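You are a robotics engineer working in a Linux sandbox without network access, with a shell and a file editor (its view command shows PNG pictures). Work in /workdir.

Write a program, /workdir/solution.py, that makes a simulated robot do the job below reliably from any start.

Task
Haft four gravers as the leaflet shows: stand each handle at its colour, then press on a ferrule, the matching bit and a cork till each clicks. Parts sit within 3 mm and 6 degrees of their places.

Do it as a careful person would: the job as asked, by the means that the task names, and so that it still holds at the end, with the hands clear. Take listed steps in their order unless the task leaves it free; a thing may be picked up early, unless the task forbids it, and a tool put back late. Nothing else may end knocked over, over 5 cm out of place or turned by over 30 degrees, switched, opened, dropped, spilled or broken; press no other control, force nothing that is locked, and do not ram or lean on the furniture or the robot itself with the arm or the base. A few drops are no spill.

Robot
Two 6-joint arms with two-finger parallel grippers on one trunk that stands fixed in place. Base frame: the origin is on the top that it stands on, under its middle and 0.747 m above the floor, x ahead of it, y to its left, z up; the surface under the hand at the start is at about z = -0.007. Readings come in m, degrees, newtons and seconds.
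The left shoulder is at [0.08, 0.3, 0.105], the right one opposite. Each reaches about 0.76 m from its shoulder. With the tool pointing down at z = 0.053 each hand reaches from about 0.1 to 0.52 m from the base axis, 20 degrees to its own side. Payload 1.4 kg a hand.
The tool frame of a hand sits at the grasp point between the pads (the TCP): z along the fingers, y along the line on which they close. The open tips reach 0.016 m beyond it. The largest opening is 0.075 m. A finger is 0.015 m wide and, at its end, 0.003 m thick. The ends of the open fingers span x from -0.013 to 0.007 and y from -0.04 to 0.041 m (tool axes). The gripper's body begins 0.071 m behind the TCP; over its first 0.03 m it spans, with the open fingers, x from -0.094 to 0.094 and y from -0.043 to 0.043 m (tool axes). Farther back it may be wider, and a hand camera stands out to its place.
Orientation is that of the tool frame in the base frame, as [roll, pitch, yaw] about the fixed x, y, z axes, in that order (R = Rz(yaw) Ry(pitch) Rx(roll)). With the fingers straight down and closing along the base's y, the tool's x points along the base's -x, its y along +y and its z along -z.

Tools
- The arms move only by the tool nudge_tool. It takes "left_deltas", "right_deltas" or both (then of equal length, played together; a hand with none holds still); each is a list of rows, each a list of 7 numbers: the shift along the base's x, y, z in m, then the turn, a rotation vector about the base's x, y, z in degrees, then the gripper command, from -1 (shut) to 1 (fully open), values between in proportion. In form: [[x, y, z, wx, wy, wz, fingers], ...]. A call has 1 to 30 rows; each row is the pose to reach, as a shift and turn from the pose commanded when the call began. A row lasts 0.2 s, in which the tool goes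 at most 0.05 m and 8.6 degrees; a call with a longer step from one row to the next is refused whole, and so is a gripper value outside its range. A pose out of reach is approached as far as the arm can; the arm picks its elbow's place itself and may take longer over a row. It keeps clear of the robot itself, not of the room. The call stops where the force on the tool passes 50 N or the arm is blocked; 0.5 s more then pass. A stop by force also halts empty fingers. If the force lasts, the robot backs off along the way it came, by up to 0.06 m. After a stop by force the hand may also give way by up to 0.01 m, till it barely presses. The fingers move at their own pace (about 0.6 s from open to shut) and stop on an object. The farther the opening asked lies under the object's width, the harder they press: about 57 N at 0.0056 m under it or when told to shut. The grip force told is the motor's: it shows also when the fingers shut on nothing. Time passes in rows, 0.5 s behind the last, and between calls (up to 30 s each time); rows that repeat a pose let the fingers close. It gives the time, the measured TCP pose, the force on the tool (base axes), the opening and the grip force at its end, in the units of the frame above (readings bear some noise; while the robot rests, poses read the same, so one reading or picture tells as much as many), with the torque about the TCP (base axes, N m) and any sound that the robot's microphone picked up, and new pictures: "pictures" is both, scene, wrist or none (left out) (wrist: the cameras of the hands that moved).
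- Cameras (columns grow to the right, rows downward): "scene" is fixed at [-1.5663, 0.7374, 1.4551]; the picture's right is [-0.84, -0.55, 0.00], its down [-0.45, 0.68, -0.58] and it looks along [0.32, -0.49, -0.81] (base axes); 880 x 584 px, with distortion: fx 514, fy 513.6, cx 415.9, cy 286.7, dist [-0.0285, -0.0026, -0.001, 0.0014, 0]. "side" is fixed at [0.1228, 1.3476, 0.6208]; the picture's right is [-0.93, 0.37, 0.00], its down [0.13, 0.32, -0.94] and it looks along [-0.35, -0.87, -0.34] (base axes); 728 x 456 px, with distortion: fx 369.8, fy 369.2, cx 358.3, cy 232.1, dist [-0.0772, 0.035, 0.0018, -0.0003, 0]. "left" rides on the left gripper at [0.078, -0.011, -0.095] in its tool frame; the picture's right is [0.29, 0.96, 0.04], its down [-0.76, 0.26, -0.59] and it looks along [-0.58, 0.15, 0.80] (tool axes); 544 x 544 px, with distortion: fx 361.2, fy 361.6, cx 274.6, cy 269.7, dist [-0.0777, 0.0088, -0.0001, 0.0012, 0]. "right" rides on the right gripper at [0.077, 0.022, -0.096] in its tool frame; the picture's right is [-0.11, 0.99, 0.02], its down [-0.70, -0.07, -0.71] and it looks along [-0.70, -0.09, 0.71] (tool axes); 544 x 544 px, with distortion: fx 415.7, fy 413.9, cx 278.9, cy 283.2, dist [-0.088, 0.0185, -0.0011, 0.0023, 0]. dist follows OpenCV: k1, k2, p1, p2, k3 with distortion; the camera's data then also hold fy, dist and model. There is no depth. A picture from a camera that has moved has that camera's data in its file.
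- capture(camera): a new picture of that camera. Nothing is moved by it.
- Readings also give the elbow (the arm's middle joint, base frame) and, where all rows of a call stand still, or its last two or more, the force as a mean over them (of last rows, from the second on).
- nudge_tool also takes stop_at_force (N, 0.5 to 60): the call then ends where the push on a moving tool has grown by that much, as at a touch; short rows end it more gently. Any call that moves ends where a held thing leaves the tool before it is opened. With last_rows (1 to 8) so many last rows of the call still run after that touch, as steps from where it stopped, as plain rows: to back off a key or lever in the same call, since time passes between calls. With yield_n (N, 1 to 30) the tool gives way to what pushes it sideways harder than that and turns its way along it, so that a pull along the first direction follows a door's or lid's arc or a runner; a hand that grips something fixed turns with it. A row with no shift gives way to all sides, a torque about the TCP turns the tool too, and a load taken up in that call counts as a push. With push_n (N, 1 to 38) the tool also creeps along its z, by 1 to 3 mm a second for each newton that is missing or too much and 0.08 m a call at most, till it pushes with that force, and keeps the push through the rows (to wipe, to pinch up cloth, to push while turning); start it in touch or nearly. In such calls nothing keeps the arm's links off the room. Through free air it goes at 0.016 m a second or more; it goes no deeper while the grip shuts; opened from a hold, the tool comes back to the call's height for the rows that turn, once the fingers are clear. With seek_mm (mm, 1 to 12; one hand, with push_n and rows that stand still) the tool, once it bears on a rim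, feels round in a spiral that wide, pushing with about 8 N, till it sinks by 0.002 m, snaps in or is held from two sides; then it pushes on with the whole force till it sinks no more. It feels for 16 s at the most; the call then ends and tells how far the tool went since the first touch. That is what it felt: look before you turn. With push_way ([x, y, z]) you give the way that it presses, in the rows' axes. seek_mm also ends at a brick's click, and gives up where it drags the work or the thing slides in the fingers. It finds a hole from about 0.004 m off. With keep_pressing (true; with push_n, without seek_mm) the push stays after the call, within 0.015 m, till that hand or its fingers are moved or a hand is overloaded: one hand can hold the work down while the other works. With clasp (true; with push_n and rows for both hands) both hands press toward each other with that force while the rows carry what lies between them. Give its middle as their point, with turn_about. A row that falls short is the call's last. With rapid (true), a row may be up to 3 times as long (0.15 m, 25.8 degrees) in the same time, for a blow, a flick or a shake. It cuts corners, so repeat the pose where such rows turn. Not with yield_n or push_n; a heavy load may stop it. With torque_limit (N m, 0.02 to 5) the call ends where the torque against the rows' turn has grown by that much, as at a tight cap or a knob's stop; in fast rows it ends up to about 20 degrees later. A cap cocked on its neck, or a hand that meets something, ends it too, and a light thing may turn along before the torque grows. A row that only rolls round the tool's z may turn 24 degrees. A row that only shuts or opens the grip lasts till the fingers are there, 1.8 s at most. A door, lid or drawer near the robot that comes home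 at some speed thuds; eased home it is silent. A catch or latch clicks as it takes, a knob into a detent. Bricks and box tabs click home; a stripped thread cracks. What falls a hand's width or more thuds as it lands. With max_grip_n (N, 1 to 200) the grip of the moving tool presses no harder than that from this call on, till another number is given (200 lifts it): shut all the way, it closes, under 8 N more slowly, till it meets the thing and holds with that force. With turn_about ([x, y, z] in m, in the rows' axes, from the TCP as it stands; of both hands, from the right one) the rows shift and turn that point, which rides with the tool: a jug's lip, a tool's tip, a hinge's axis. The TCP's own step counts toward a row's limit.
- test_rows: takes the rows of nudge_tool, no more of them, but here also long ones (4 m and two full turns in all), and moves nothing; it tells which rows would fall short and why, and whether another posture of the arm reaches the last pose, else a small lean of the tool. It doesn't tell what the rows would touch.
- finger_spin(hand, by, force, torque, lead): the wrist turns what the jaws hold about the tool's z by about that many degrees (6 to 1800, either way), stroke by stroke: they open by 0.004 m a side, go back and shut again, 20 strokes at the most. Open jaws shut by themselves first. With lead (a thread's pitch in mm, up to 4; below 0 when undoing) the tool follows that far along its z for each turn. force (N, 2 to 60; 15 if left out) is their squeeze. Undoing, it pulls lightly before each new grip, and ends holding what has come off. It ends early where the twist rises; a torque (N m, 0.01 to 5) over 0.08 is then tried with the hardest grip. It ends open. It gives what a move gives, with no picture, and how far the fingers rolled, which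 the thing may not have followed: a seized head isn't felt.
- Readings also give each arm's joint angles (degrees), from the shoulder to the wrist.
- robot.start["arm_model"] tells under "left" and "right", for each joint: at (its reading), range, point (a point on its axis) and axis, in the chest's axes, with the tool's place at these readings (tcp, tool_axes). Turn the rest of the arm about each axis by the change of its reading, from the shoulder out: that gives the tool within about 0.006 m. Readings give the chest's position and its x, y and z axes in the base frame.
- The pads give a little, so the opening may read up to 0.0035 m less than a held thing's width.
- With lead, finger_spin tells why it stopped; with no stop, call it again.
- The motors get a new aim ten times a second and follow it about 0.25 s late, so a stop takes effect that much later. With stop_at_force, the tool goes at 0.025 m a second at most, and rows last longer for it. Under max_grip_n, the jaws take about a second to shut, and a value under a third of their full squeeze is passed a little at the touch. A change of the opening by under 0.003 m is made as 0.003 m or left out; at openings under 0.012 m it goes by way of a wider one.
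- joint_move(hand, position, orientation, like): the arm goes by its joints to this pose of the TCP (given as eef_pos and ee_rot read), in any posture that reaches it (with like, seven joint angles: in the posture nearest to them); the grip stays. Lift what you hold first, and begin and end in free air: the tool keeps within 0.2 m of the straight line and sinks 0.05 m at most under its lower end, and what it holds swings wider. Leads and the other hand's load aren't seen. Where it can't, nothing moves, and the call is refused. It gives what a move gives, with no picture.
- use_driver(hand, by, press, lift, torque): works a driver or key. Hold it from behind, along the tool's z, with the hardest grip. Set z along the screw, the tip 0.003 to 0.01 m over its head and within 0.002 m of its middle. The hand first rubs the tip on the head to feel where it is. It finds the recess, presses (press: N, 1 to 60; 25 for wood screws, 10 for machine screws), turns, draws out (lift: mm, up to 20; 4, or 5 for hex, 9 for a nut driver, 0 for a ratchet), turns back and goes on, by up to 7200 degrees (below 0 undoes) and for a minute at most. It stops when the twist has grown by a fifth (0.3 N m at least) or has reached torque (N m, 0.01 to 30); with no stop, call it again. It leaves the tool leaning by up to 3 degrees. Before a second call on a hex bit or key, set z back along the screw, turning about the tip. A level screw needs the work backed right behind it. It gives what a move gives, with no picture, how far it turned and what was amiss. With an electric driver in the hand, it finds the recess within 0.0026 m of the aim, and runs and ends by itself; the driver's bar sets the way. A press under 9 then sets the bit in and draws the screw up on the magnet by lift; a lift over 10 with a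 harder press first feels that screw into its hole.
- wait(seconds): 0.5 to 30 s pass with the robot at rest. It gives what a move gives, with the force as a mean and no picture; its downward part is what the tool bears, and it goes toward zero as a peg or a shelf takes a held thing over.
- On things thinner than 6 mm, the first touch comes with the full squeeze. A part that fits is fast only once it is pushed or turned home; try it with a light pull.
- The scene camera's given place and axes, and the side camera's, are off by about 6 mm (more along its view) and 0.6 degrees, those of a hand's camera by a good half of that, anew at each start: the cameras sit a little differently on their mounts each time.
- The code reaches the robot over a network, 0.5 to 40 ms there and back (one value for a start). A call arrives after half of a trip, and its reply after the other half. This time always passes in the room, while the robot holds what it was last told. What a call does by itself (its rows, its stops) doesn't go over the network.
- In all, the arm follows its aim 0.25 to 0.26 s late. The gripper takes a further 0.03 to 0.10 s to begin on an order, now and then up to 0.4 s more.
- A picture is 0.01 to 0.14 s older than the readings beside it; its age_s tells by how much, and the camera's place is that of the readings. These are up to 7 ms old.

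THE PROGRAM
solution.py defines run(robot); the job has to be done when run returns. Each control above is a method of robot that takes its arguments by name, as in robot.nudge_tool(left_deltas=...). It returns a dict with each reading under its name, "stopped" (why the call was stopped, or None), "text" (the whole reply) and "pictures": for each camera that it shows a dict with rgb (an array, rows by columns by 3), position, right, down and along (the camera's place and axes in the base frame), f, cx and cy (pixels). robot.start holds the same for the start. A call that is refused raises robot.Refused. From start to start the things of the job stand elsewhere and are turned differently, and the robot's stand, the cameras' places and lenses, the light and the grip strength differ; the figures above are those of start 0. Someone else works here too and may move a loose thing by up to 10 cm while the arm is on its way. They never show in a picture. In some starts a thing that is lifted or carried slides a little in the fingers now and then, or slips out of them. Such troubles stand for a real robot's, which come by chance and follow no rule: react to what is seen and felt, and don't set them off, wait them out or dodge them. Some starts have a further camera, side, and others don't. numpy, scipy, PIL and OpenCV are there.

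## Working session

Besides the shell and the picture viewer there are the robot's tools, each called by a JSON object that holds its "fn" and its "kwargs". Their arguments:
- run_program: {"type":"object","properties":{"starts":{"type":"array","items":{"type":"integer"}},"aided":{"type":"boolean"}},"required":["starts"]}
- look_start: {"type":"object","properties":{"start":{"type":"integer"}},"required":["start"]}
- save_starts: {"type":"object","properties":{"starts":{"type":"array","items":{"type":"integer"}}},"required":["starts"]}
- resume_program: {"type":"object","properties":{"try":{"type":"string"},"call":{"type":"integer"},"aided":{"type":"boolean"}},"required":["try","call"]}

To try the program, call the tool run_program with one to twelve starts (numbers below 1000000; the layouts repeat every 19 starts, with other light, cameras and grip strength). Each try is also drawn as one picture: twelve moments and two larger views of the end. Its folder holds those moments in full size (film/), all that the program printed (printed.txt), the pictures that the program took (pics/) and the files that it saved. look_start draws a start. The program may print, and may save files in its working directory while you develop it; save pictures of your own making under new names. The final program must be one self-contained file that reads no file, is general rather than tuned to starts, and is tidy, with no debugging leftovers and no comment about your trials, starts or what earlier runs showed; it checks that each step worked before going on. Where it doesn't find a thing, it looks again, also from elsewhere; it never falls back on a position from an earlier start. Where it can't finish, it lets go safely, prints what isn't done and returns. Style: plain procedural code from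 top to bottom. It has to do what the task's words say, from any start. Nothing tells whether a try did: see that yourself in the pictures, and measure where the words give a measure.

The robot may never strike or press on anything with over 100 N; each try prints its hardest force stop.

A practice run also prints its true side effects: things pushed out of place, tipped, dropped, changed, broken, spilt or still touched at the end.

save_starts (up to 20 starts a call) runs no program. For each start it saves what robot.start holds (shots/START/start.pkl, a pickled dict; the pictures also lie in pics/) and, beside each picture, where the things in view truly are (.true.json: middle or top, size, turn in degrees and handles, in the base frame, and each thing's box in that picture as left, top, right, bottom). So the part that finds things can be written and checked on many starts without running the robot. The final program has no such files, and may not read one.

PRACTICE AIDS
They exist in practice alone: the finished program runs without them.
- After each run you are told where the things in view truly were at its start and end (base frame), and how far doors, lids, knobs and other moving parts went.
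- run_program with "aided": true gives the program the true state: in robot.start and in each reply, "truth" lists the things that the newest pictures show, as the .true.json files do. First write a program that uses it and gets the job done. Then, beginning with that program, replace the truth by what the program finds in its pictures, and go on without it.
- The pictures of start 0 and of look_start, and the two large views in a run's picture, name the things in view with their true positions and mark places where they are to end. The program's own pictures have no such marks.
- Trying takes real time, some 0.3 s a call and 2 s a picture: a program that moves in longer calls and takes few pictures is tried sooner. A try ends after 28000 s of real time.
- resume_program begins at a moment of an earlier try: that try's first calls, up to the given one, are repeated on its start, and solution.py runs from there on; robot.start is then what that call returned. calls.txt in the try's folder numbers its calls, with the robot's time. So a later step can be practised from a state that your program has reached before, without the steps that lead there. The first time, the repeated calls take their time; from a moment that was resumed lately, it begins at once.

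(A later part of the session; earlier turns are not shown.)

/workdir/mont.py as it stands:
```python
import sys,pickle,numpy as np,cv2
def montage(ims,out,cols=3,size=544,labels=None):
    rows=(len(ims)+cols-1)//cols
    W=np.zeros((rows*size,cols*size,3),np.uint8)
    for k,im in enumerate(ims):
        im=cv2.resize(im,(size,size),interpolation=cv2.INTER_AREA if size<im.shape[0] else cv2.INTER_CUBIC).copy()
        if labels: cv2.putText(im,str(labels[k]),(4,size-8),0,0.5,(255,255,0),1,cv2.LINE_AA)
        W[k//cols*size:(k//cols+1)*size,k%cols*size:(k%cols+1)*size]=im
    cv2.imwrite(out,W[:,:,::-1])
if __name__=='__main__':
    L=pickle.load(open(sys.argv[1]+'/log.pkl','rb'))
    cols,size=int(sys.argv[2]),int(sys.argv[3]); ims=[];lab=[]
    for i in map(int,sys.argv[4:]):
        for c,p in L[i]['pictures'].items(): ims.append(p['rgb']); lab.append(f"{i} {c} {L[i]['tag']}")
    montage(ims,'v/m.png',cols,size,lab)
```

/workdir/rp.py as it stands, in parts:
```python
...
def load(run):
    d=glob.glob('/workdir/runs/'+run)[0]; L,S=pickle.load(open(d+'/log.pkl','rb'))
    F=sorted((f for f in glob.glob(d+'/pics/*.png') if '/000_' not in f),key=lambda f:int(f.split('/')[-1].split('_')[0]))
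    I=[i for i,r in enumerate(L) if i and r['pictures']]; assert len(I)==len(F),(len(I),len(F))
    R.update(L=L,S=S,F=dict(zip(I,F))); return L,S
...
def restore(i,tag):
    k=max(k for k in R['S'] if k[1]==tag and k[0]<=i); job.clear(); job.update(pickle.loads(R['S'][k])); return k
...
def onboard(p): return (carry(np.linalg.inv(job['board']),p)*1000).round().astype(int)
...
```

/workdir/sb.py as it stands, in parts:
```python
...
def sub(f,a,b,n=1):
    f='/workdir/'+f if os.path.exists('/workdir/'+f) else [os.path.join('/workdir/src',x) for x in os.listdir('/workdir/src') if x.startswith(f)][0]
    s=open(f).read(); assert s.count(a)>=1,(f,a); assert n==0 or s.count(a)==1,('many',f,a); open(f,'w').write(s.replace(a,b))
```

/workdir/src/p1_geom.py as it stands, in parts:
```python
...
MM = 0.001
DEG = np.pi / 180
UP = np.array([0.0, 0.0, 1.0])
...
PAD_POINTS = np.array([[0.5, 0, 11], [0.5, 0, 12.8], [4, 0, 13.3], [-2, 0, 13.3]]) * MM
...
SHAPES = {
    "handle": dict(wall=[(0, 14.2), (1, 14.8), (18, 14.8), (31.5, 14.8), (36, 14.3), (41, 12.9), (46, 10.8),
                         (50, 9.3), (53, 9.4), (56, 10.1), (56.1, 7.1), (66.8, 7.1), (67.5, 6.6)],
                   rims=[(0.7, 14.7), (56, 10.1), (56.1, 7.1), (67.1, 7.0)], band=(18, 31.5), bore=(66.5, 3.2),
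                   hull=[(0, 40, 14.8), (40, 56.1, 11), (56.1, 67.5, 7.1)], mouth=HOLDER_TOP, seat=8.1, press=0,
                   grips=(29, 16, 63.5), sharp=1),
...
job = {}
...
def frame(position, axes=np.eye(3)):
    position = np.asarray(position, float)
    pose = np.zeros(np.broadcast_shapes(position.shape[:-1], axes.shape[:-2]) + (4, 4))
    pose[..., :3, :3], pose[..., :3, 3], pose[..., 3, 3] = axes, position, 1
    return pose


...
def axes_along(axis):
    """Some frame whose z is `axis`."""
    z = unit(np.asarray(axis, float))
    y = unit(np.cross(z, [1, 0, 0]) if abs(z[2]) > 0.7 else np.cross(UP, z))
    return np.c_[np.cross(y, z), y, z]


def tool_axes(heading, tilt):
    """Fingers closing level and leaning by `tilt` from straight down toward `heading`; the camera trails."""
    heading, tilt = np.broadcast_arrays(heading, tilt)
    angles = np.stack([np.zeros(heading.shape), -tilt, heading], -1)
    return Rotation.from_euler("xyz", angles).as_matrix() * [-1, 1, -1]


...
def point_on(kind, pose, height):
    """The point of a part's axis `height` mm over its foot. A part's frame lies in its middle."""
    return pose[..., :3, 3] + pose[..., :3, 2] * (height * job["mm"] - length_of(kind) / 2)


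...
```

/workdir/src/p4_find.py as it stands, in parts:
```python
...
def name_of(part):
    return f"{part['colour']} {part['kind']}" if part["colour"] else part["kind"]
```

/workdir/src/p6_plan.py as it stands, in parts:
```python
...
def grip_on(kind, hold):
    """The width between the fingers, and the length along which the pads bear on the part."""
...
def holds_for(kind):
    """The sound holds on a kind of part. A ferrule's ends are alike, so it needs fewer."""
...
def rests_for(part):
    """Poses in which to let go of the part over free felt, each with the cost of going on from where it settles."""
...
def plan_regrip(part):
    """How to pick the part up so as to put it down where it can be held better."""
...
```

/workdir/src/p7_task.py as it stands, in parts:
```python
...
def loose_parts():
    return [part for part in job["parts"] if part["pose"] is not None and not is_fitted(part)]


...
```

```bash
cd /workdir && cat src/p7_task.py
```

```text
# ---------------------------------------------------------------- looking

def is_fitted(part):
    return any(part is other for stack in job["stacks"] for other in stack)


def loose_parts():
    return [part for part in job["parts"] if part["pose"] is not None and not is_fitted(part)]


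def missing_parts():
    return [part for part in job["parts"] if part["pose"] is None]


def something_moved():
    return not job["holder_known"] or any(not part["sought"] for part in missing_parts())


def is_gone(fit):
    return fit["sought"] > 45 and fit["share"] < 0.25


def look(hand):
    """Take a picture. It corrects the arm's errors, the holder's place and the hold, and shows which parts are gone."""
    arm, view = job[hand], photograph(hand)
    if arm["held"]:
        arm["held"]["pose"] = tool_pose(hand) @ arm["hold"]
    locate(view, fixed_solids()[3:] + other_solids())
    watched = loose_parts()
    if job["holder_known"]:
        doubt_anew(0, level_spread(MM, 0.6 * DEG))
        fit = fix_on(view, "holder", holder_edges(job["holder"]), other_solids(), 30)
        job["holder_known"] = fit["sought"] < 100 or fit["share"] > 0.4
        watched += [stack[-1] for stack in job["stacks"] if stack and fit["share"] > LEAST_SHARE]
    view["tool"] = view["camera"] @ np.linalg.inv(arm["mount"])
    for part in watched:
        if part is arm["held"]:
            measure_hold(hand, view)
        elif is_gone(fit_part(part, part["pose"], spread(2 * MM, 2 * DEG), [view])):
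            lose(part)
    return view


def centred(hold):
    """The nearest hold that lies squarely between the pads."""
    axis = hold[:3, 2]
    square = unit(axis * ([0, 1, 0] if abs(axis[1]) > 0.7 else [1, 0, 1]))
    return frame(hold[:3, 3] * [1, 0, 1], turn(np.cross(axis, square)) @ hold[:3, :3])


def measure_hold(hand, view):
    """Refine the hold by the view. The part may also have slid or swung between the pads."""
    part, hold, tool = job[hand]["held"], centred(job[hand]["hold"]), view["tool"]
    narrow, wide = (turned_spread(spread([shift, 0.2 * MM, shift], np.array([0.6, angle, 0.6]) * DEG), tool[:3, :3])
                    for shift, angle in ((0.5 * MM, 1.2), (4 * MM, 10)))
    best = fit_part(part, tool @ hold, narrow, [view])
    for swing in np.array([0, 20, -20, 40, -40]) * DEG:
        if swing == 0 or best["share"] < 0.45:
            guess = tool @ twist_frame(swing * np.eye(6)[4], PAD_POINTS[0]) @ hold
            fit = fit_part(part, fit_part(part, guess, wide, [view])["pose"], narrow, [view])
            if fit["share"] > max(0.45, best["share"] + 0.15) and fit["found"] > best["found"] + 4:
                best = fit
    part["pose"] = best["pose"]
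    if part["kind"] == "cork":
        orient_cork(part, [view])
    job[hand]["hold"] = np.linalg.inv(tool) @ part["pose"]


def measure_loose(part, view):
    """Refine a loose part's place by the view. Tells whether it is still there."""
    fit = fit_part(part, part["pose"], spread([2.5 * MM, 2.5 * MM, 0.4 * MM], np.array([1, 1, 4]) * DEG), [view])
    if fit["sought"] > 25 and fit["share"] < 0.38:
        lose(part)
        return False
    part["pose"] = fit["pose"]
    if part["kind"] == "cork":
        orient_cork(part, [view])
    return True


def as_read(view):
    """Turns places that the view shows into places as the arm's readings have them."""
    return true_tool(view["hand"], view["joints"], view["way"]) @ np.linalg.inv(view["tool"])


def viewpoints(hand, points, weights):
    """Joint readings in free air from which the camera looks down on the points, and how well it shows each."""
    random, count, mount = job["random"], 5000, job[hand]["mount"]
    axes = turn(random.normal(0, [0.4, 0.4, 0], (count, 3))) @ turn(random.uniform(-np.pi, np.pi, (count, 1)) * UP) * [1, -1, -1]
    targets = random.normal(random.choice(points, count, p=weights / weights.sum()), [0.05, 0.05, 0])
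    tools = frame(targets - random.uniform(0.25, 0.38, (count, 1)) * axes[..., 2], axes) @ np.linalg.inv(mount)
    tools = tools[(joint_room(joints_for(hand, tools)) > 3 * DEG) & (tools[:, 2, 3] > table_height() + 0.15)][:80]
    for tool in tools[clearance(hand, tools, obstacles(hand)) >= TRAVEL_ROOM] if len(tools) else []:
        view = dict(job[hand]["view"], camera=tool @ mount)
        eye = view["camera"][:3, 3]
        shown = in_picture(view, project(view, points), 30) & ~behind_fingers(view, points, 5 * MM)
        shown &= ~hidden_by(fixed_solids()[2:] + other_solids(), eye, points)
        yield hand, joints_for(hand, tool), eye, shown * np.minimum(1, 0.28 / np.linalg.norm(points - eye, axis=1)) ** 2


def find_hole(cork):
    """Look at a cork's ends till it is plain which one has the hole."""
    for _ in range(3):
        if cork["pose"] is None or cork["hole"] > 0.5 or something_moved():
            return
        ends = point_on("cork", cork["pose"], np.array([[-1.5], [24.7]]))
        choices = [(shown.max() * (unit(eye - ends.mean(0)) @ cork["pose"][:3, 2]) ** 2, hand, joints)
                   for side in SIDE for hand, joints, eye, shown in viewpoints(side, ends, np.ones(2))]
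        if choices:
            _, hand, joints = max(choices, key=lambda choice: choice[0])
            if take_turn(hand) and travel(hand, joints):
                view = look(hand)
                if cork["pose"] is not None:
                    measure_loose(cork, view)


def find_on_gravers(views):
    """Look for the missing parts where they belong: one that slips may fall into place."""
    for part in missing_parts():
        for index, stack in enumerate(job["stacks"]):
            seat = seat_pose(part["kind"], index)
            if part["pose"] is None and len(stack) == level_of(part["kind"]):
                fit = fit_part(part, seat, spread([MM, MM, 3 * MM], 2 * DEG), nearest_views(views, seat[:3, 3], 5))
                if fit["found"] > 90 and fit["share"] > LEAST_SHARE:
                    part["pose"] = fit["pose"]
                    if part["home"] == index:
                        stack.append(part)


def search(views=()):
    """Look from one place after another till the holder and the missing parts are found. Tells whether they are."""
    views, points = list(views), over_ground(TABLE[::8, ::8].reshape(-1, 3), 10 * MM)
    points = points[distances(fixed_solids()[4:], points, MM) > 0]
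    seen = np.zeros(len(points))
    for leniency in np.linspace(0, 0.08, SEARCH_VIEWS):
        centres = [(job["board"][:3, 3], 0.3) if part["last"] is None else (part["last"], 0.08) for part in missing_parts()]
        centres += [] if job["holder_known"] else [(job["holder"][:3, 3], 0.12)]
        if not centres:
            break
        weights = 0.4 ** seen * sum(size / (size ** 2 + ((points - centre)[:, :2] ** 2).sum(1)) ** 2 for centre, size in centres)
        eyes = np.array([UP] + [view["camera"][:3, 3] for view in views])
        hands = [hand for hand in SIDE if not job[OTHER[hand]]["held"]]
        choices = [choice for hand in hands for choice in viewpoints(hand, points, weights)]
        if not choices:
            continue
        merits = [shown @ weights * min(np.linalg.norm(eyes - eye, axis=1).min() + 0.05, 0.17) * (0.85 if is_parked(hand) else 1)
                  for hand, _, eye, shown in choices]
        hand, joints, _, shown = choices[np.argmax(merits)]
        if take_turn(hand) and travel(hand, joints):
            views.append(look(hand))
            seen += shown
            if len(views) > 1 and (job["holder_known"] or find_holder(views)):
                find_parts(views, leniency)
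                find_on_gravers(views)
    for part in missing_parts():
        part["sought"] = True
    return job["holder_known"] and not missing_parts()


def survey():
    """Look the table over with both hands, and find all that is on it."""
    views = []
    for aside in (0, 12 * DEG):
        for hand in SIDE:
            rise(hand, 0.04)
            for joints in [PARKED, *(SURVEY - aside * np.eye(6)[0]), PARKED]:
                if follow(hand, paced(hand, [job[hand]["joints"], joints], 36 * MM)) and joints is not PARKED:
                    views.append(photograph(hand))
        if calibrate(views):
            find_parts(views)
            search(views)
            return True
    return False


# ---------------------------------------------------------------- picking up and fitting

def descend(hand, tool):
    """Come down exactly onto this pose of the tool."""
    goal = carry(tool, PAD_POINTS[0])
    if not reach(hand, shifted(tool, GAP * way_out(tool)), 10 * MM, 3 * MM):
        return False
    trim(hand, PAD_POINTS[0], goal, 0.6 * MM)
    return all(carry(tool_pose(hand), PAD_POINTS[0])[2] < goal[2] + MM or lower(hand, PAD_POINTS[0], goal[2]) for _ in range(2))


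def pick_up(plan):
    """Grip the part where a close look shows it, and lift it. Tells whether it is in the hand."""
    hand, part = plan["hand"], plan["part"]
    arm, kind, planned = job[hand], part["kind"], part["pose"]
    hold = np.linalg.inv(plan["tool"]) @ planned
    way = way_out(plan["tool"])
    arm["opening"] = plan["opening"]
    if not (take_turn(hand) and travel(hand, joints_for(hand, shifted(plan["tool"], hover_height(kind, hold, plan["tool"]) * way)))):
        return False
    view = look(hand)
    if something_moved() or not measure_loose(part, view) or not is_near(part["pose"], planned, 3.5 * MM, 12 * DEG):
        return False
    tool = as_read(view) @ part["pose"] @ np.linalg.inv(hold)
    if descend(hand, tool):
        set_fingers(hand, 0)
        arm["hold"] = np.linalg.inv(tool_pose(hand)) @ as_read(view) @ part["pose"]
        if -4 * MM < arm["width"] - grip_on(kind, hold)[0] < 1.5 * MM:
            arm["held"] = part
            rise(hand, 40 * MM)
            look(hand)
            return arm["held"] is not None
    set_fingers(hand, plan["opening"])
    rise(hand, hover_height(kind, hold, plan["tool"]))
    lose(part)
    return False


def release(hand, opening):
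    lift = hover_height(job[hand]["held"]["kind"], job[hand]["hold"], tool_pose(hand))
    part = let_go(hand)
    set_fingers(hand, opening)
    rise(hand, lift)
    return part


def upright(hand, stance, foot):
    """The tool's pose nearest to `stance` at which the held part stands upright with its foot at `foot`."""
    arm = job[hand]
    axes = turn(np.cross(stance[:3, :3] @ arm["hold"][:3, 2], UP)) @ stance[:3, :3]
    return frame(foot - axes @ point_on(arm["held"]["kind"], arm["hold"], 0), axes)


def mouth_for(kind, index):
    return point_on(kind, seat_pose(kind, index), SHAPES[kind]["mouth"] - SHAPES[kind]["seat"])


def sight_mouth(hand, index):
    """Look where the held part's foot has to meet the graver; None if the part or the graver has shifted much."""
    arm, hold = job[hand], job[hand]["hold"]
    view = look(hand)
    stack = job["stacks"][index]
    if not (arm["held"] and job["holder_known"] and len(stack) == level_of(arm["held"]["kind"])
            and is_near(arm["hold"], hold, 3 * MM, 8 * DEG)):
        return None
    mouth = mouth_for(arm["held"]["kind"], index)
    if stack:
        base = stack[::2][-1]
        doubt = spread([0.8 * MM, 0.8 * MM, 0.15 * MM] if view["located"] else 1.5 * MM, 0.5 * DEG)
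        fit = fit_part(base, seat_pose(base["kind"], index), doubt, [view])
        if is_gone(fit):
            job["holder_known"] = False
            return None
        if fit["share"] > 0.4:
            base["pose"] = fit["pose"]
        mouth = carry(base["pose"], length_of(base["kind"]) / 2 * UP)
    return carry(as_read(view), mouth)


def bear_down(hand, foot, mouth, force, sink=0.0):
    """Press the held part's foot on, and steer it back if it leans off the graver's line. Gives its depth."""
    point = carry(tool_pose(hand), foot)
    aside = (point - mouth) * [1, 1, 0]
    back = 0.7 * max(np.linalg.norm(aside) - (0.8 + 0.15 * force) * MM, 0)
    push(hand, point, force, -back * unit(aside) - sink * UP)
    return mouth[2] - carry(tool_pose(hand), foot)[2]


def press_home(hand, mouth):
    """Lower the held part into the mouth and press, harder step by step. Tells whether it went home."""
    arm, kind, clicks = job[hand], job[hand]["held"]["kind"], job["clicks"]
    shape, foot = SHAPES[kind], point_on(kind, arm["hold"], 0)
    depth, full_depth = 0, (shape["mouth"] - shape["seat"]) * job["mm"]
    trim(hand, foot, mouth, 0.3 * MM)
    lower(hand, foot, mouth[2] - 3.5 * MM)
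    for force in (1, 1, 2, 3, *range(6, shape["press"] + 1, 4)):
        depth = bear_down(hand, foot, mouth, force, np.clip(full_depth - depth, 0, 5 * MM if force < 6 else 2 * MM))
        if job["clicks"] > clicks or depth < 2.5 * MM or job["reply"]["stopped"] or not arm["held"]:
            break
    for share in (0.4, 0.1, 0) if force > 3 else (0,):
        depth = bear_down(hand, foot, mouth, share * force)
    return arm["held"] and (job["clicks"] > clicks if shape["press"] else depth > full_depth - 3 * MM)


def fit_to_graver(hand, goal, attempt):
    """Tells whether the held part could be brought home on the goal's graver."""
    arm, index, stance = job[hand], goal["index"], goal["tool"]
    if (stance @ arm["hold"])[2, 2] < 0:
        arm["hold"] = arm["hold"] * [1, -1, -1, 1]
    if not travel(hand, joints_for(hand, upright(hand, stance, mouth_for(arm["held"]["kind"], index) + 20 * MM * UP))):
        return False
    mouth = sight_mouth(hand, index)
    away = unit((stance @ arm["mount"])[:3, 2] * [1, 1, 0])
    for along, across in AIM_OFFSETS * (1 + 0.5 * attempt):
        if mouth is None or not arm["held"] or not reach(hand, upright(hand, stance, mouth + GAP * UP), 10 * MM, 2 * MM):
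            return False
        mouth = sight_mouth(hand, index)
        if mouth is not None and is_near(tool_pose(hand), upright(hand, stance, mouth + GAP * UP), 4.5 * MM, 2.5 * DEG):
            if press_home(hand, mouth + along * away + across * np.cross(UP, away)):
                return True
    return False


def put_down(hand, goal):
    """Set the held part on the felt. It has to be looked for afterwards, since it may roll or tip."""
    arm = job[hand]
    if np.isfinite(goal["cost"]):
        lift = hover_height(arm["held"]["kind"], arm["hold"], goal["tool"]) * way_out(goal["tool"])
        if travel(hand, joints_for(hand, shifted(goal["tool"], lift))) and descend(hand, shifted(goal["tool"], -1.5 * MM * UP)):
            lose(release(hand, goal["opening"]))


def deliver(hand, may_fit):
    """Fit the held part to a graver and check it there, or else put it down. Tells whether it is fitted."""
    arm = job[hand]
    for attempt in range(5):
        if not job["holder_known"]:
            search()
        if not arm["held"]:
            break
        goal = choose_goal(hand, may_fit and job["holder_known"] and attempt < 3)
        if goal["index"] is None:
            put_down(hand, goal)
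        elif fit_to_graver(hand, goal, attempt):
            part = release(hand, goal["opening"])
            part.update(pose=seat_pose(part["kind"], goal["index"]), home=goal["index"])
            job["stacks"][goal["index"]].append(part)
            look(hand)
            return is_fitted(part)
        job["failures"].append(goal["tool"])
        rise(hand, 25 * MM)
    return False


# ---------------------------------------------------------------- the job

def haft_gravers():
    """Fit the parts kind by kind in the leaflet's order, till all are home or too much has gone wrong."""
    setbacks = 0
    while setbacks < MOST_SETBACKS and not all(map(is_fitted, job["parts"])) and not any(job[hand]["held"] for hand in SIDE):
        kind = next(part["kind"] for part in job["parts"] if not is_fitted(part))
        for cork in loose_parts() if kind == "cork" else []:
            find_hole(cork)
        due = [part for part in loose_parts() if part["kind"] == kind]
        if something_moved() or not due:
            setbacks += 0 if search() else 4
            continue
        plan = plan_ahead(kind) or choose_pick(due)
        if not np.isfinite(plan["cost"]):
            lose(due[0])
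            setbacks += 6
        elif not pick_up(plan):
            job["failures"].append(plan["tool"])
            setbacks += 1
        elif not deliver(plan["hand"], plan["part"]["kind"] == kind):
            setbacks += 1


def run(robot):
    begin(robot)
    if survey():
        haft_gravers()
        for hand in SIDE:
            deliver(hand, False)
            take_turn(OTHER[hand])
    else:
        print("The parts board and the holder were not found.")
    undone = [name_of(part) for part in job["parts"] if not is_fitted(part)]
    print("Not fitted: " + ", ".join(undone) if undone else "All four gravers are hafted.")
```

```bash
cd /workdir && cat src/p5_motion.py src/p3_model.py
```

```text
# ---------------------------------------------------------------- moving
# Friction holds each joint back from its aim by bias + lag * (direction of its last motion).

def begin(robot):
    job.clear()
    job.update(robot=robot, mm=MM, holder_known=False, sockets=[None] * 4, stacks=[[], [], [], []], failures=[], clicks=0,
               random=np.random.default_rng(0),
               parts=[dict(kind=kind, colour=colour if shape["band"] else None, pose=None, last=None, sought=False, home=None, foreseen=None)
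                      for kind, shape in SHAPES.items() for colour in COLOURS])
    for hand in SIDE:
        tool, picture = read_tool(robot.start, hand), robot.start["pictures"][hand]
        axes = Rotation.from_matrix(np.c_[picture["right"], picture["down"], picture["along"]]).as_matrix()
        joints = solve_joints(hand, tool)
        job[hand] = dict(joints=joints, aim=joints, way=np.zeros(6), bias=np.zeros(6), lag=JOINT_LAG.copy(),
                         opening=FULL_OPENING, width=robot.start[hand + "_width"], held=None, gain=np.ones(3),
                         errors=np.zeros((6, 6)), mount=np.linalg.inv(tool) @ frame(picture["position"], axes))


def send(hand, aims, **options):
    """Play a row for each joint aim. Tells whether all were played, and nothing slipped out of the fingers."""
    arm = job[hand]
    grip = float(np.clip(2 * arm["opening"] / FULL_OPENING - 1, -1, 1))
    steps = [arm["aim"]]
    for aim in aims:
        twist = twist_between(*arm_chain(hand, [steps[-1], aim])[0])
        count = max(np.linalg.norm(twist[:3]) / 0.048, np.linalg.norm(twist[3:]) / (8.2 * DEG))
        steps += list(np.linspace(steps[-1], aim, 2 + int(count))[1:])
    for first in range(1, len(steps), 30):
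        start, *poses = arm_chain(hand, steps[first - 1:first + 30])[0]
        rows = [(twist_between(start, pose) / np.repeat([1, DEG], 3)).tolist() + [grip] for pose in poses]
        try:
            reply = job["reply"] = job["robot"].nudge_tool(**{hand + "_deltas": rows}, **options)
        except job["robot"].Refused:
            return False
        joints = solve_joints(hand, read_tool(reply, hand))
        arm.update(joints=joints, aim=steps[first - 1 + len(rows)], width=reply[hand + "_width"],
                   way=np.clip(arm["way"] + (joints - arm["joints"]) / (0.15 * DEG), -1, 1))
        job["clicks"] += "snap" in str(reply.get("heard"))
        stopped = reply["stopped"] or "out of reach" in reply["text"]
        slipped = arm["held"] and (arm["width"] < 2 * MM or "left the tool" in str(reply["stopped"]))
        if stopped:
            arm["aim"] = joints + arm["bias"]
        if slipped:
            lose(let_go(hand))
        if stopped or slipped:
            return False
    return True


def lead_along(hand, path):
    """Aims that make the joints follow `path` in spite of their friction."""
    arm = job[hand]
    pending = np.clip(arm["aim"] - arm["joints"] - arm["bias"], -1.5 * arm["lag"], 1.5 * arm["lag"])
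    if np.abs(path[-1] - arm["joints"]).max() > 1.5 * DEG:
        pending *= 0
    lead, last, aims = np.zeros(6), arm["joints"], []
    for joints in path:
        way = np.sign(joints - last) * (np.abs(joints - last) > JOINT_STEP)
        lead = np.where(way, way * np.maximum(arm["lag"], way * pending), lead)
        last = np.where(way, joints, last)
        aims.append(np.where(lead, joints, last) + arm["bias"] + lead)
    return aims


def follow(hand, path, **options):
    """Go through free air along a path of joint readings, and learn the joints' friction from where it ends."""
    arm = job[hand]
    before, aims = arm["joints"], lead_along(hand, path)
    if not send(hand, aims + aims[-1:], **options):
        return False
    way = np.sign(aims[-1] - path[-1] - arm["bias"])
    short = (arm["aim"] - arm["joints"] - arm["bias"]) * way - arm["lag"]
    short = np.clip(short, -JOINT_LAG, JOINT_LAG) * (np.abs(arm["joints"] - before) > 0.2 * DEG)
    arm["lag"] = np.clip(arm["lag"] + 0.12 * short, 0.3 * JOINT_LAG, 3 * JOINT_LAG)
    arm["bias"] = arm["bias"] + 0.12 * short * way
    return True


def tool_pose(hand):
    return true_tool(hand, job[hand]["joints"], job[hand]["way"])


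def paced(hand, corners, step):
    """Rows along the straight joint paths between `corners`, at most `step` long, with a soft start and end."""
    fine = np.vstack([np.linspace(a, b, 40) for a, b in zip(corners, corners[1:])])
    poses = arm_chain(hand, fine)[0]
    angles = Rotation.from_matrix(poses[1:, :3, :3] @ np.swapaxes(poses[:-1, :3, :3], 1, 2)).magnitude()
    way = np.r_[0, np.cumsum(np.maximum(np.linalg.norm(np.diff(poses[:, :3, 3], axis=0), axis=1), 0.3 * angles) + 1e-9)]
    speeds = np.ones(1)
    while speeds.sum() * step / 3 < way[-1]:
        count = np.arange(1, len(speeds) + 2)
        speeds = np.minimum(3, np.minimum(count, count[::-1]))
    marks = np.cumsum(speeds) / speeds.sum() * way[-1]
    return np.stack([np.interp(marks, way, column) for column in fine.T], 1)


def straight_path(hand, pose):
    """Joint readings that take the tool along a straight line to `pose`."""
    arm = job[hand]
    start = tool_pose(hand)
    path = joints_for(hand, nudged(start, np.linspace(0, 1, 7)[1:, None] * twist_between(start, pose)))
    play = arm["errors"][5]
    ahead = path - arm["joints"] - play * arm["way"]
    return [arm["joints"], *(path - play * np.clip(arm["way"] + ahead / (0.05 * DEG), -1, 1))]


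def reach(hand, pose, step=20 * MM, within=None):
    """Go straight to `pose`, and correct till the tool is `within` that distance of it."""
    for _ in range(1 if within is None else 3):
        path = straight_path(hand, pose)
        if joint_room(np.array(path[1:])).min() < 0 or not follow(hand, paced(hand, path, step)):
            return False
        if within is None or is_near(tool_pose(hand), pose, within, within / 0.03):
            break
    return True


def trim(hand, local, goal, within):
    """Bring the tool's point `local` over `goal` by the wrist, which makes the finest steps."""
    arm = job[hand]
    for attempt in range(8):
        point = carry(tool_pose(hand), local)
        slopes = jacobian(hand, arm["joints"], point)[:3] * [0, 1, 0, 1, 1, 0]
        turns = np.linalg.solve(slopes.T @ slopes + 0.015 ** 2 * np.eye(6), slopes.T @ (goal - point))
        height, turns[1] = -slopes[2, 1] * turns[1], 0
        turns *= np.linalg.norm(slopes * turns, axis=0) > within * (1 + 0.12 * attempt)
        if not turns.any():
            return
        if height < 2.5 * MM:
            turns[1] = (GAP - height) / slopes[2, 1]
        follow(hand, [arm["joints"] + turns])


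def lower(hand, local, height):
    """Lower the tool's point `local` to this height by the shoulder alone, which keeps it on its line."""
    joints, point = job[hand]["joints"], carry(tool_pose(hand), local)
    angle = (height - point[2]) / min(jacobian(hand, joints, point)[2, 1], -0.1)
    aims = lead_along(hand, np.linspace(joints, joints + angle * np.eye(6)[1], 7)[1:])
    return send(hand, aims + aims[-1:])


def push(hand, point, force, shift=np.zeros(3)):
    """Press straight down with `force` at `point`, as it would be after this shift."""
    arm = job[hand]
    slopes = jacobian(hand, arm["joints"], point)
    per_metre = np.linalg.inv(slopes)[:, :3]
    aim = (arm["joints"] + arm["bias"] + per_metre @ shift - force * slopes[2] / JOINT_STIFFNESS
           + arm["lag"] * np.tanh(2 * per_metre @ unit(shift - 3 * MM * UP * (force > 0))))
    aims = paced(hand, [arm["aim"], np.clip(aim, JOINT_LOW, JOINT_HIGH)], 12 * MM)
    return send(hand, [*aims, aims[-1], aims[-1]])


def set_fingers(hand, opening, **options):
    job[hand]["opening"] = opening
    send(hand, [job[hand]["aim"]] * 4, **options)


def photograph(hand):
    arm = job[hand]
    send(hand, [arm["aim"]], pictures="wrist")
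    view = make_view(job["reply"], hand)
    view["image"] *= arm["gain"]
    arm["view"] = dict(view, joints=arm["joints"], way=arm["way"])
    return arm["view"]


def let_go(hand):
    """Count the held part as lying where it now is."""
    arm = job[hand]
    part, arm["held"] = arm["held"], None
    part["pose"] = tool_pose(hand) @ arm["hold"]
    return part


def lose(part):
    part.update(pose=None, last=part["pose"][:3, 3], sought=False)
    job["stacks"] = [[other for other in stack if other is not part] for stack in job["stacks"]]


# ---------------------------------------------------------------- where the hands truly are
# An arm's errors have a row each for the twist of its foot, the twist of its tool, and the joints'
# offsets, sag, play under gravity and play against the last motion. job["doubt"] is the covariance
# of the twist of the thing that is adrift (first the board, later the holder), the size factor,
# the newest picture's own stray twist and both arms' errors.

def twist_frame(twist, pivot):
    axes = turn(twist[..., 3:])
    return frame(twist[..., :3] + pivot - axes @ pivot, axes)


def joint_errors(hand, joints, way, errors):
    pose, points, directions = arm_chain(hand, joints)
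    places = np.concatenate([points[..., 2:5, :], carry(pose, [-0.03, 0, -0.1])[..., None, :]], -2)
    masses = np.triu(np.ones((6, 4)), -2) * ARM_MASSES
    levers = masses @ places - masses.sum(1)[:, None] * points
    torques = (np.cross(levers, -9.8 * UP) * directions).sum(-1)
    return errors[..., 2, :] + errors[..., 3, :] * torques + errors[..., 4, :] * np.tanh(torques / 0.05) + errors[..., 5, :] * way


def true_tool(hand, joints, way=0, errors=None):
    errors = job[hand]["errors"] if errors is None else errors
    pose = arm_chain(hand, joints + joint_errors(hand, joints, way, errors))[0]
    return twist_frame(errors[..., 0, :], ARM_FOOT * [1, SIDE[hand], 1]) @ pose @ twist_frame(errors[..., 1, :], -0.1 * UP)


def joints_for(hand, pose):
    """The joint readings at which the tool truly is at `pose`."""
    errors = job[hand]["errors"]
    bare = (np.linalg.inv(twist_frame(errors[0], ARM_FOOT * [1, SIDE[hand], 1])) @ pose
            @ np.linalg.inv(twist_frame(errors[1], -0.1 * UP)))
    bent = solve_joints(hand, bare)
    return bent - joint_errors(hand, bent - errors[2], 0, errors)


def arm_doubt(*hands):
    """The doubt about these arms before any picture."""
    return np.diag(np.r_[np.zeros(13), np.ravel([ERROR_SPREAD * (hand in hands) for hand in SIDE])] ** 2)


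def doubt_anew(first, covariance):
    span = slice(first, first + len(covariance))
    job["doubt"][span], job["doubt"][:, span] = 0, 0
    job["doubt"][span, span] = covariance


def move_fixture(name, pose):
    for stack in job["stacks"]:
        for part in stack:
            part["pose"] = pose @ np.linalg.inv(job[name]) @ part["pose"]
    job[name] = pose


def expected_camera(view, name):
    """The camera's pose by the arm's readings, and how all that is in doubt moves it against the named thing."""
    hand = view["hand"]
    errors = job[hand]["errors"]
    trials = errors + 1e-5 * np.eye(errors.size + 1, errors.size, -1).reshape((-1,) + errors.shape)
    cameras = true_tool(hand, view["joints"], view["way"], trials) @ job[hand]["mount"]
    turns = Rotation.from_matrix(cameras[1:, :3, :3] @ cameras[0, :3, :3].T).as_rotvec()
    by_arm = np.c_[cameras[1:, :3, 3] - cameras[0, :3, 3], turns].T / 1e-5
    lever = cameras[0, :3, 3] - job[name][:3, 3]
    by_thing = -np.eye(6, 7)
    by_thing[:3, 3:] = np.c_[np.cross(lever, np.eye(3)).T, -lever]
    slopes = np.c_[by_thing * (name == job["adrift"]), np.eye(6), by_arm * (hand == "left"), by_arm * (hand == "right")]
    return nudged(cameras[0], view["stray"]), slopes


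def fix_on(view, name, edges, solids, least):
    """Set the view's camera by the edges of the board or the holder, and correct all that is in doubt by it."""
    view["camera"], slopes = expected_camera(view, name)
    edges = edges[~hidden_by(solids, view["camera"][:3, 3], edges[:, :3])]
    covariance = slopes @ job["doubt"] @ slopes.T
    fit = fit_edges(view["camera"], covariance, lambda at: [visible_edges(dict(view, camera=at), edges, [])], -1)
    if fit["found"] >= least and fit["share"] > LEAST_SHARE:
        gain = job["doubt"] @ slopes.T @ np.linalg.inv(covariance)
        change = gain @ twist_between(view["camera"], fit["pose"])
        doubt = job["doubt"] - gain @ (covariance - fit["covariance"]) @ gain.T
        job["doubt"] = (doubt + doubt.T) / 2
        if job["adrift"]:
            move_fixture(job["adrift"], nudged(job[job["adrift"]], change[:6]))
            job["mm"] *= 1 + change[6]
        for hand, errors in zip(SIDE, change[13:].reshape(2, 6, 6)):
            job[hand]["errors"] += errors
        view["stray"] = view["stray"] + change[7:13]
        view.update(camera=expected_camera(view, name)[0], located=True, found=fit["found"])
    return fit


def locate(view, solids=(), least=30):
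    """Tells whether the board shows well enough in the view to fix its camera.

    If it is found only farther off than was thought possible, the arm's errors are learnt anew.
    """
    edges, solids = board_edges(), [rack_solid(), *solids]
    view.update(stray=np.zeros(6), located=False)
    doubt_anew(7, spread(0.4 * MM, 0.1 * DEG))
    if fix_on(view, "board", edges, solids, least)["sought"] > 75 and not view["located"]:
        before = job["doubt"]
        job["doubt"] = before + 0.1 * arm_doubt(view["hand"])
        doubt_anew(7, spread(2 * MM, 0.6 * DEG))
        fix_on(view, "board", edges, solids, max(least, 70))
        if not view["located"]:
            job["doubt"] = before
    return view["located"]
```

```bash
cd /workdir && cat dev.py mk.sh sb.py rp.py; cat cf.py
```

```text
# ---- dev only
import pickle,time,traceback
np.set_printoptions(precision=1,suppress=True,linewidth=220)
LOG=[]; SNAP={}; FITS=[]
def say(*a): print(len(LOG)-1,*a,file=open('say.txt','a'))
def slim(r):
    d=dict(r); d['pictures']={c:{k:v for k,v in p.items() if k!='rgb'} for c,p in r['pictures'].items()}; return d
class Spy:
    def __init__(s,r): s.r=r; s.start=r.start; s.Refused=r.Refused; LOG.append(slim(r.start))
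    def nudge_tool(s,**k):
        try: r=s.r.nudge_tool(**k)
        except s.Refused as e: say('REFUSED',e); raise
        d=slim(r); d['args']=k; d['before']={h:{n:np.copy(job[h][n]) for n in('aim','joints','bias','lag','way')} for h in SIDE}; LOG.append(d)
        x=[l for l in r['text'].split('\n') if not l.startswith(('left_','right_','chest','time_s','left joints','right joints','truth'))]
        if x: say('   !!',[l[:110] for l in x])
        return r
def snap(tag):
    J={k:v for k,v in job.items() if k not in('robot','reply')}
    for h in SIDE: J[h]={k:v for k,v in job[h].items() if k!='view'}
    SNAP[len(LOG)-1,tag]=pickle.dumps(J)
def wrap(name):
    def deco(f):
        old=globals()[name]; globals()[name]=lambda *a,**k: f(old,*a,**k)
    return deco
def onboard(p): return (carry(np.linalg.inv(job['board']),p)*1000).round().astype(int)
def desc(tool,hold):
    z=tool[:3,2]; return 'phi %.0f z(%.0f,%.0f) y%.1f'%(np.arctan2(-hold[0,2],-hold[2,2])/DEG,np.arctan2(z[1],z[0])/DEG,np.arccos(-z[2])/DEG,hold[1,2])
def tw(a,b): t=twist_between(a,b); return np.r_[t[:3]*1000,t[3:]/DEG]
@wrap('fit_part')
def _(old,part,pose,cov,views):
    f=old(part,pose,cov,views); FITS.append((part,pose,f)); del FITS[:-40]
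    import sys; c=sys._getframe(2).f_code.co_name
    if c in('measure_loose','sight_mouth','find_on_gravers'): say('   fit',c,name_of(part),f['found'],f['sought'],tw(pose,f['pose']))
    if c=='look' and f['sought']>45 and f['share']<.4: say('   weak',name_of(part),onboard(pose[:3,3]),f['found'],f['sought'])
    return f
FIX=[]
@wrap('fix_on')
def _(old,view,name,*a):
    f=old(view,name,*a); FIX.append('%s %d/%d'%(name[0],f['found'],f['sought'])); return f
@wrap('look')
def _(old,h):
    snap('look'); FIX.clear(); H=job['holder']; v=old(h); say('  look',h[0],*FIX,'res',tw(tool_pose(h),v['tool'])[:3],'H',tw(H,job['holder'])[[0,1,5]],'' if job['holder_known'] else 'HOLDER LOST'); return v
@wrap('measure_hold')
def _(old,h,v):
    b=job[h]['hold']; FITS.clear(); old(h,v); say('   hold',['%d/%d'%(f['found'],f['sought']) for _,_,f in FITS[::2]],tw(b,job[h]['hold']),'%.1f'%job[h]['held']['hole'] if job[h]['held']['kind']=='cork' else '')
@wrap('lose')
def _(old,p): say('LOSE',name_of(p),onboard(p['pose'][:3,3])); old(p)
@wrap('calibrate')
def _(old,V):
    ok=old(V); say('calibrated',ok,job['board'][:3,3]*1000,'%.1f'%(job['mm']*483000),''.join('01'[v['located']] for v in V),job['sockets'],tw(job['board'],job['holder'])[[0,1,5]],onboard(job['leaflet'][:3,3]) if ok else ''); return ok
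@wrap('find_parts')
def _(old,V,*a):
    M=missing_parts(); t=time.process_time(); snap('find'); SNAP[len(LOG)-1,'views']=pickle.dumps([{k:x for k,x in v.items() if k!='image'} for v in V]); old(V,*a)
    for p in M:
        if p['pose'] is not None: say('  found',name_of(p),onboard(p['pose'][:3,3]),(p['pose'][:3,3]*1000).round(),p['pose'][:3,2],'%.1f'%p['hole'] if p['kind']=='cork' else '')
    say(' find',len(V),'views %.0fs'%(time.process_time()-t),'missing',[name_of(p) for p in missing_parts()])
@wrap('photograph')
def _(old,h): v=old(h); v['i']=len(LOG)-1; return v
@wrap('search')
def _(old,*a): say('SEARCH',[name_of(p) for p in missing_parts()],job['holder_known']); return old(*a)
@wrap('find_hole')
def _(old,c):
    b=c['hole']; P=c['pose']; old(c)
    if b!=c['hole']: say('HOLE %.1f -> %.1f'%(b,c['hole']),'lost' if c['pose'] is None else 'flipped' if c['pose'][:3,2]@P[:3,2]<0 else '')
@wrap('plan_ahead')
def _(old,k):
    snap('plan'); job['t0']=time.process_time(); p=old(k)
    if p: say('EARLY')
    return p
@wrap('choose_pick')
def _(old,P):
    p=old(P)
    if np.isinf(p['cost']): say('NO PLAN',[(name_of(q),onboard(q['pose'][:3,3])) for q in P])
    return p
@wrap('pick_up')
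def _(old,plan):
    p=plan['part']; h=plan['hand']; hold=np.linalg.inv(plan['tool'])@p['pose']
    say('PICK',name_of(p),onboard(p['pose'][:3,3]),h,'cost %.1f'%plan['cost'],desc(plan['tool'],hold),np.array(grip_on(p['kind'],hold))*1000,'t',job['reply']['time_s'],'plan %.0fs'%(time.process_time()-job['t0']))
    ok=old(plan); say(' picked' if ok else ' PICK FAILED',job[h]['width'],tw(hold,job[h]['hold']) if ok else ''); return ok
@wrap('choose_goal')
def _(old,h,m):
    snap('goal'); g=old(h,m); say(' goal',g['index'],'cost %.1f'%g['cost'],desc(g['tool'],job[h]['hold'])); return g
@wrap('route')
def _(old,h,q):
    r=old(h,q)
    if not r or min(x for _,x in r)<.005: snap('route'); say('  route' if r else '  NO ROUTE',h[0],[int(x*1000) for _,x in r],(q/DEG).tolist() if not r else '')
    return r
@wrap('reach')
def _(old,h,*a):
    ok=old(h,*a)
    if not ok: say('  REACH FAILED',job[h]['joints']/DEG)
    return ok
TR=[]
def note(h,tag):
    if TR and job[h]['held']:
        d=(carry(tool_pose(h),point_on(job[h]['held']['kind'],job[h]['hold'],0))-TR[0])*1000; TR.append('%s:(%.1f %.1f %.1f|%.0f)'%(tag,*d,job['reply'][h+'_ft_force'][2]))
@wrap('trim')
def _(old,h,*a): r=old(h,*a); note(h,'trim'); return r
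@wrap('push')
def _(old,h,pt,f,*a):
    if len(TR)==2: note(h,'low')
    r=old(h,pt,f,*a); note(h,'%.0f%s'%(f,'*'*('heard' in job['reply']))); return r
@wrap('press_home')
def _(old,h,m):
    TR[:]=[m]; tilt=(tool_pose(h)@job[h]['hold'])[:2,2]/DEG; r=old(h,m); say(' HOME' if r else ' JAM','tilt',tilt,*TR[1:]); TR.clear(); return r
@wrap('run')
def _(old,robot):
    try: old(Spy(robot))
    except Exception: print(traceback.format_exc()[-200:]); say('CRASH',traceback.format_exc())
    finally:
        snap('end'); say('END',LOG[-1]['time_s'],[len(s) for s in job['stacks']],'cpu %.0f'%time.process_time()); pickle.dump((LOG,SNAP),open('log.pkl','wb'))
cd /workdir; if [ "$1" = final ]; then cat src/p*.py > solution.py; else cat src/p*.py dev.py > solution.py; fi; python -m pyflakes solution.py 2>/dev/null | grep -v "redefinition of unused '_'" ; python -c "import ast;ast.parse(open('solution.py').read())"; wc -l solution.py
import os
def sub(f,a,b,n=1):
    f='/workdir/'+f if os.path.exists('/workdir/'+f) else [os.path.join('/workdir/src',x) for x in os.listdir('/workdir/src') if x.startswith(f)][0]
    s=open(f).read(); assert s.count(a)>=1,(f,a); assert n==0 or s.count(a)==1,('many',f,a); open(f,'w').write(s.replace(a,b))
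import lib
from lib import *
R={}
def load(run):
    d=glob.glob('/workdir/runs/'+run)[0]; L,S=pickle.load(open(d+'/log.pkl','rb'))
    F=sorted((f for f in glob.glob(d+'/pics/*.png') if '/000_' not in f),key=lambda f:int(f.split('/')[-1].split('_')[0]))
    I=[i for i,r in enumerate(L) if i and r['pictures']]; assert len(I)==len(F),(len(I),len(F))
    R.update(L=L,S=S,F=dict(zip(I,F))); return L,S
def img(i): return np.ascontiguousarray(cv2.imread(R['F'][i])[:,:,::-1])
def restore(i,tag):
    k=max(k for k in R['S'] if k[1]==tag and k[0]<=i); job.clear(); job.update(pickle.loads(R['S'][k])); return k
def raw(i):
    r=R['L'][i]; h=list(r['pictures'])[0]; r=dict(r,pictures={h:dict(r['pictures'][h],rgb=img(i))})
    v=make_view(r,h); v['image']*=job[h]['gain']; q=solve_joints(h,read_tool(r,h)); b=r['before'][h]
    return dict(v,joints=q,way=np.clip(b['way']+(q-b['joints'])/(.15*DEG),-1,1),i=i)
def before_look(i):
    restore(i-1,'look'); v=raw(i); job[v['hand']].update(joints=v['joints'],way=v['way'],width=v['width'],view=v); return v
def relook(i):
    v=before_look(i); lib.photograph=lambda h:v; return look(v['hand'])
def find_views(i):
    k=restore(i,'find'); V=pickle.loads(R['S'][k[0],'views'])
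    return [dict(v,image=raw(v['i'])['image']) for v in V]
def onboard(p): return (carry(np.linalg.inv(job['board']),p)*1000).round().astype(int)
def tw(a,b): t=twist_between(a,b); return np.r_[t[:3]*1000,t[3:]/DEG]
def ov(v,pts,box=None,z=1): return overlay(dict(v,image=np.clip(v['image'],0,255)),pts,box,z)
def pedges(p,v,pose=None): return visible_edges(v,part_edges(p,p['pose'] if pose is None else pose,v['camera'][:3,3]),fixed_solids()[1:]+other_solids(p))[1][:,:3]
class Fake:
    def __init__(s,L): s.start=L[0]
def survey_views(n=12):
    begin(Fake(R['L'])); V=[]
    for i in sorted(R['F'])[:n]: V.append(raw(i))
    return V
import glob,re,sys,pickle
for run in sys.argv[1:]:
  for d in sorted(glob.glob('runs/%s_*'%run),key=lambda d:int(d.split('start')[-1])):
    out={};kind=None
    L,S=pickle.load(open(d+'/log.pkl','rb'))
    for l in open(d+'/say.txt'):
        m=re.search(r' PICK (?:\w+ )?(handle|ferrule|bit|cork)',l)
        if m: kind=m[1]
        if (' HOME ' in l or ' JAM ' in l or ' TAMP' in l) and kind!='handle':
            m=re.search(r' (\d+)\*:\([^|]*\|(\S+)\)',l)
            if m: out.setdefault(kind[0],[]).append('T'*(' TAMP' in l)+m[1])
            elif ' 10:' in l: out.setdefault(kind[0],[]).append('T'*(' TAMP' in l)+'X')
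    print(d.split('start')[-1].rjust(6),'grip %.0f %.0f'%tuple(max(r[h+'_grasp_force'] for r in L) for h in('left','right')),' '.join('%s:%s'%(k,','.join(v)) for k,v in out.items()))
```

```bash
cd /workdir && cp -r src bak/src_f && cat lib.py | head -30; cat > /tmp/e1.py <<'E'
import sys; sys.path.insert(0,'/workdir')
from rp import *
import time
for run,i in (('012_start18',529),('012_start32',678)):
    load(run); print(restore(i,'plan'))
    for p in loose_parts(): print(name_of(p),onboard(p['pose'][:3,3]),(p['pose'][:3,3]*1000).round(),(job['board'][:3,:3].T@p['pose'][:3,2]).round(2))
    print('leaflet',onboard(job['leaflet'][:3,3]),'board',job['board'][:3,3])
    for k in SHAPES: print(k,len(holds_for(k)))
E
python /tmp/e1.py
```

```text
import glob,pickle,sys,time
for _f in sorted(glob.glob('/workdir/src/p*.py')): exec(compile(open(_f).read(),_f,'exec'))
from mont import montage
np.set_printoptions(precision=2,suppress=True,linewidth=200)
def given_cam(r,h):
    p=r['pictures'][h]; return frame(p['position'],Rotation.from_matrix(np.c_[p['right'],p['down'],p['along']]).as_matrix())
def overlay(view,pts,box=None,z=1,col=(0,255,255),im=None):
    u=project(view,pts)
    if box is None: x0=y0=0; w=view['image'].shape[0]
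    elif box=='auto':
        lo,hi=np.clip(u.min(0),0,543),np.clip(u.max(0),0,543); w=int(max(hi-lo)*1.3+10); x0,y0=((lo+hi)/2-w/2).astype(int); z=400/w
    else: x0,y0,w=box
    im=cv2.warpAffine(view['image'].astype(np.uint8),np.array([[z,0,-x0*z],[0,z,-y0*z]],float),(int(w*z),int(w*z)),flags=cv2.INTER_CUBIC)
    for p in u: cv2.circle(im,tuple(np.round((p-[x0,y0])*z*8).astype(int)),8,col,-1,cv2.LINE_AA,3)
    return im

import json
def truth_of(start):
    T=[]
    for f in sorted(glob.glob(f'/workdir/shots/{start}/pics/*.true.json')):
        for t in json.load(open(f))['things']:
            if not any(t['name']==u['name'] and t['centre']==u['centre'] for u in T): T.append(t)
    return T
def load_old(run,last=99):
    L=pickle.load(open(f'/workdir/runs/{run}/log.pkl','rb'))
    job.clear(); job.update(mm=MM,sockets=[None]*4,holder_known=False,stacks=[[],[],[],[]],parts=[])
    V=[]
    for i,r in enumerate(L[:last]):
        if i==0 or not r['pictures']: continue
        h=list(r['pictures'])[0]; v=make_view(r,h); v['i']=i
(529, 'plan')
cork [118   7  -4] [407.  65.  -2.] [ 0.15 -0.99  0.04]
leaflet [164 -84  -6] board [0.29 0.03 0.  ]
handle 274
ferrule 182
bit 272
cork 362
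(678, 'plan')
green bit [  25 -167    7] [ 287. -280.   19.] [ 0.98 -0.17  0.05]
cork [ 57 153   8] [368.  30.  20.] [-0.04 -1.    0.02]
cork [ 18 143   8] [328.  27.  20.] [ 0.29  0.96 -0.01]
cork [154 -94  -3] [ 427. -228.    9.] [ 0.85  0.53 -0.01]
cork [ 119 -114    1] [ 389. -243.   13.] [-0.75 -0.24  0.61]
leaflet [178   0  -6] board [ 0.29 -0.11  0.01]
handle 273
ferrule 182
bit 273
cork 362
```

```bash
cd /workdir && cat > /tmp/ed.py <<'E'
import sys; sys.path.insert(0,'/workdir')
from sb import sub
sub('p1','''PAD_POINTS = np.array([[0.5, 0, 11], [0.5, 0, 12.8], [4, 0, 13.3], [-2, 0, 13.3]]) * MM
''','''PAD_POINTS = np.array([[0.5, 0, 11], [0.5, 0, 12.8], [4, 0, 13.3], [-2, 0, 13.3]]) * MM
END_POINTS = np.array([[0.5, 0, 11], [4, 0, 13.3], [7, 0, 16], [0.5, 0, 17], [8, 0, 11]]) * MM
''')
sub('p1','''# Points of the pads at which a part's axis may cross them.
''','''# Points of the pads at which a part's axis may cross them, or meet them if it is held by its ends.
''')
sub('p6','''def holds_for(kind):
    """The sound holds on a kind of part. A ferrule's ends are alike, so it needs fewer."""
    slants = np.arange(-84, 90, 12) if kind == "ferrule" else np.arange(-168, 181, 12)
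    holds = [frame(point - point_on(kind, frame(0 * UP, axes.T), height), axes.T)
             for axes in tool_axes(0, slants * DEG) for height in SHAPES[kind]["grips"] for point in PAD_POINTS]
    if not SHAPES[kind]["band"]:
        holds += [frame(PAD_POINTS[0], axes_along([0, side, 0])) for side in (1, -1)]
''','''def holds_for(kind, rough=False):
    """The sound holds on a kind of part, and if asked the rough ones, which will do for moving it."""
    shape = SHAPES[kind]
    slants = np.arange(-84, 90, 12) if kind == "ferrule" else np.arange(-168, 181, 12)
    heights = np.r_[shape["grips"], np.arange(6, shape["wall"][-1][0] * rough, 8)]
    holds = [frame(point - point_on(kind, frame(0 * UP, axes.T), height), axes.T)
             for axes in tool_axes(0, slants * DEG) for height in heights for point in PAD_POINTS]
    if not shape["band"]:
        holds += [frame(point, axes_along([0, side, 0])) for side in (1, -1) for point in (END_POINTS if rough else END_POINTS[:1])]
''')
sub('p6','''def plan_regrip(part):
    """How to pick the part up so as to put it down where it can be held better."""
    kind, holds, rests = part["kind"], holds_for(part["kind"]), rests_for(part)''','''def plan_regrip(part, rough=False):
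    """How to pick the part up so as to put it down where it can be held better."""
    kind, holds, rests = part["kind"], holds_for(part["kind"], rough), rests_for(part)''')
E
python /tmp/ed.py; cat > /tmp/e1.py <<'E'
import sys; sys.path.insert(0,'/workdir')
from rp import *
import time
def desc(tool,hold):
    z=tool[:3,2]; return 'phi %.0f z(%.0f,%.0f) y%.1f'%(np.arctan2(-hold[0,2],-hold[2,2])/DEG,np.arctan2(z[1],z[0])/DEG,np.arccos(-z[2])/DEG,hold[1,2])
for run,i in (('012_start18',529),('012_start32',678)):
    load(run); print(restore(i,'plan'))
    p=loose_parts()[0]
    t=time.time(); pl=plan_regrip(p,True); print(time.time()-t,pl['cost'])
    if 'tool' in pl:
        h=np.linalg.inv(pl['tool'])@p['pose']; print(pl['hand'],desc(pl['tool'],h),h[:3,3]*1000,grip_on(p['kind'],h),pl['opening'])
E
python /tmp/e1.py
```

```text
(529, 'plan')
3.732734203338623 inf
(678, 'plan')
3.4326577186584473 15.952733398275813
right phi 120 z(-19,33) y0.0 [-29.69   0.    32.75] (np.float64(0.005200087058997326), np.float64(0.008666811764995543)) 0.011200087058997325
```

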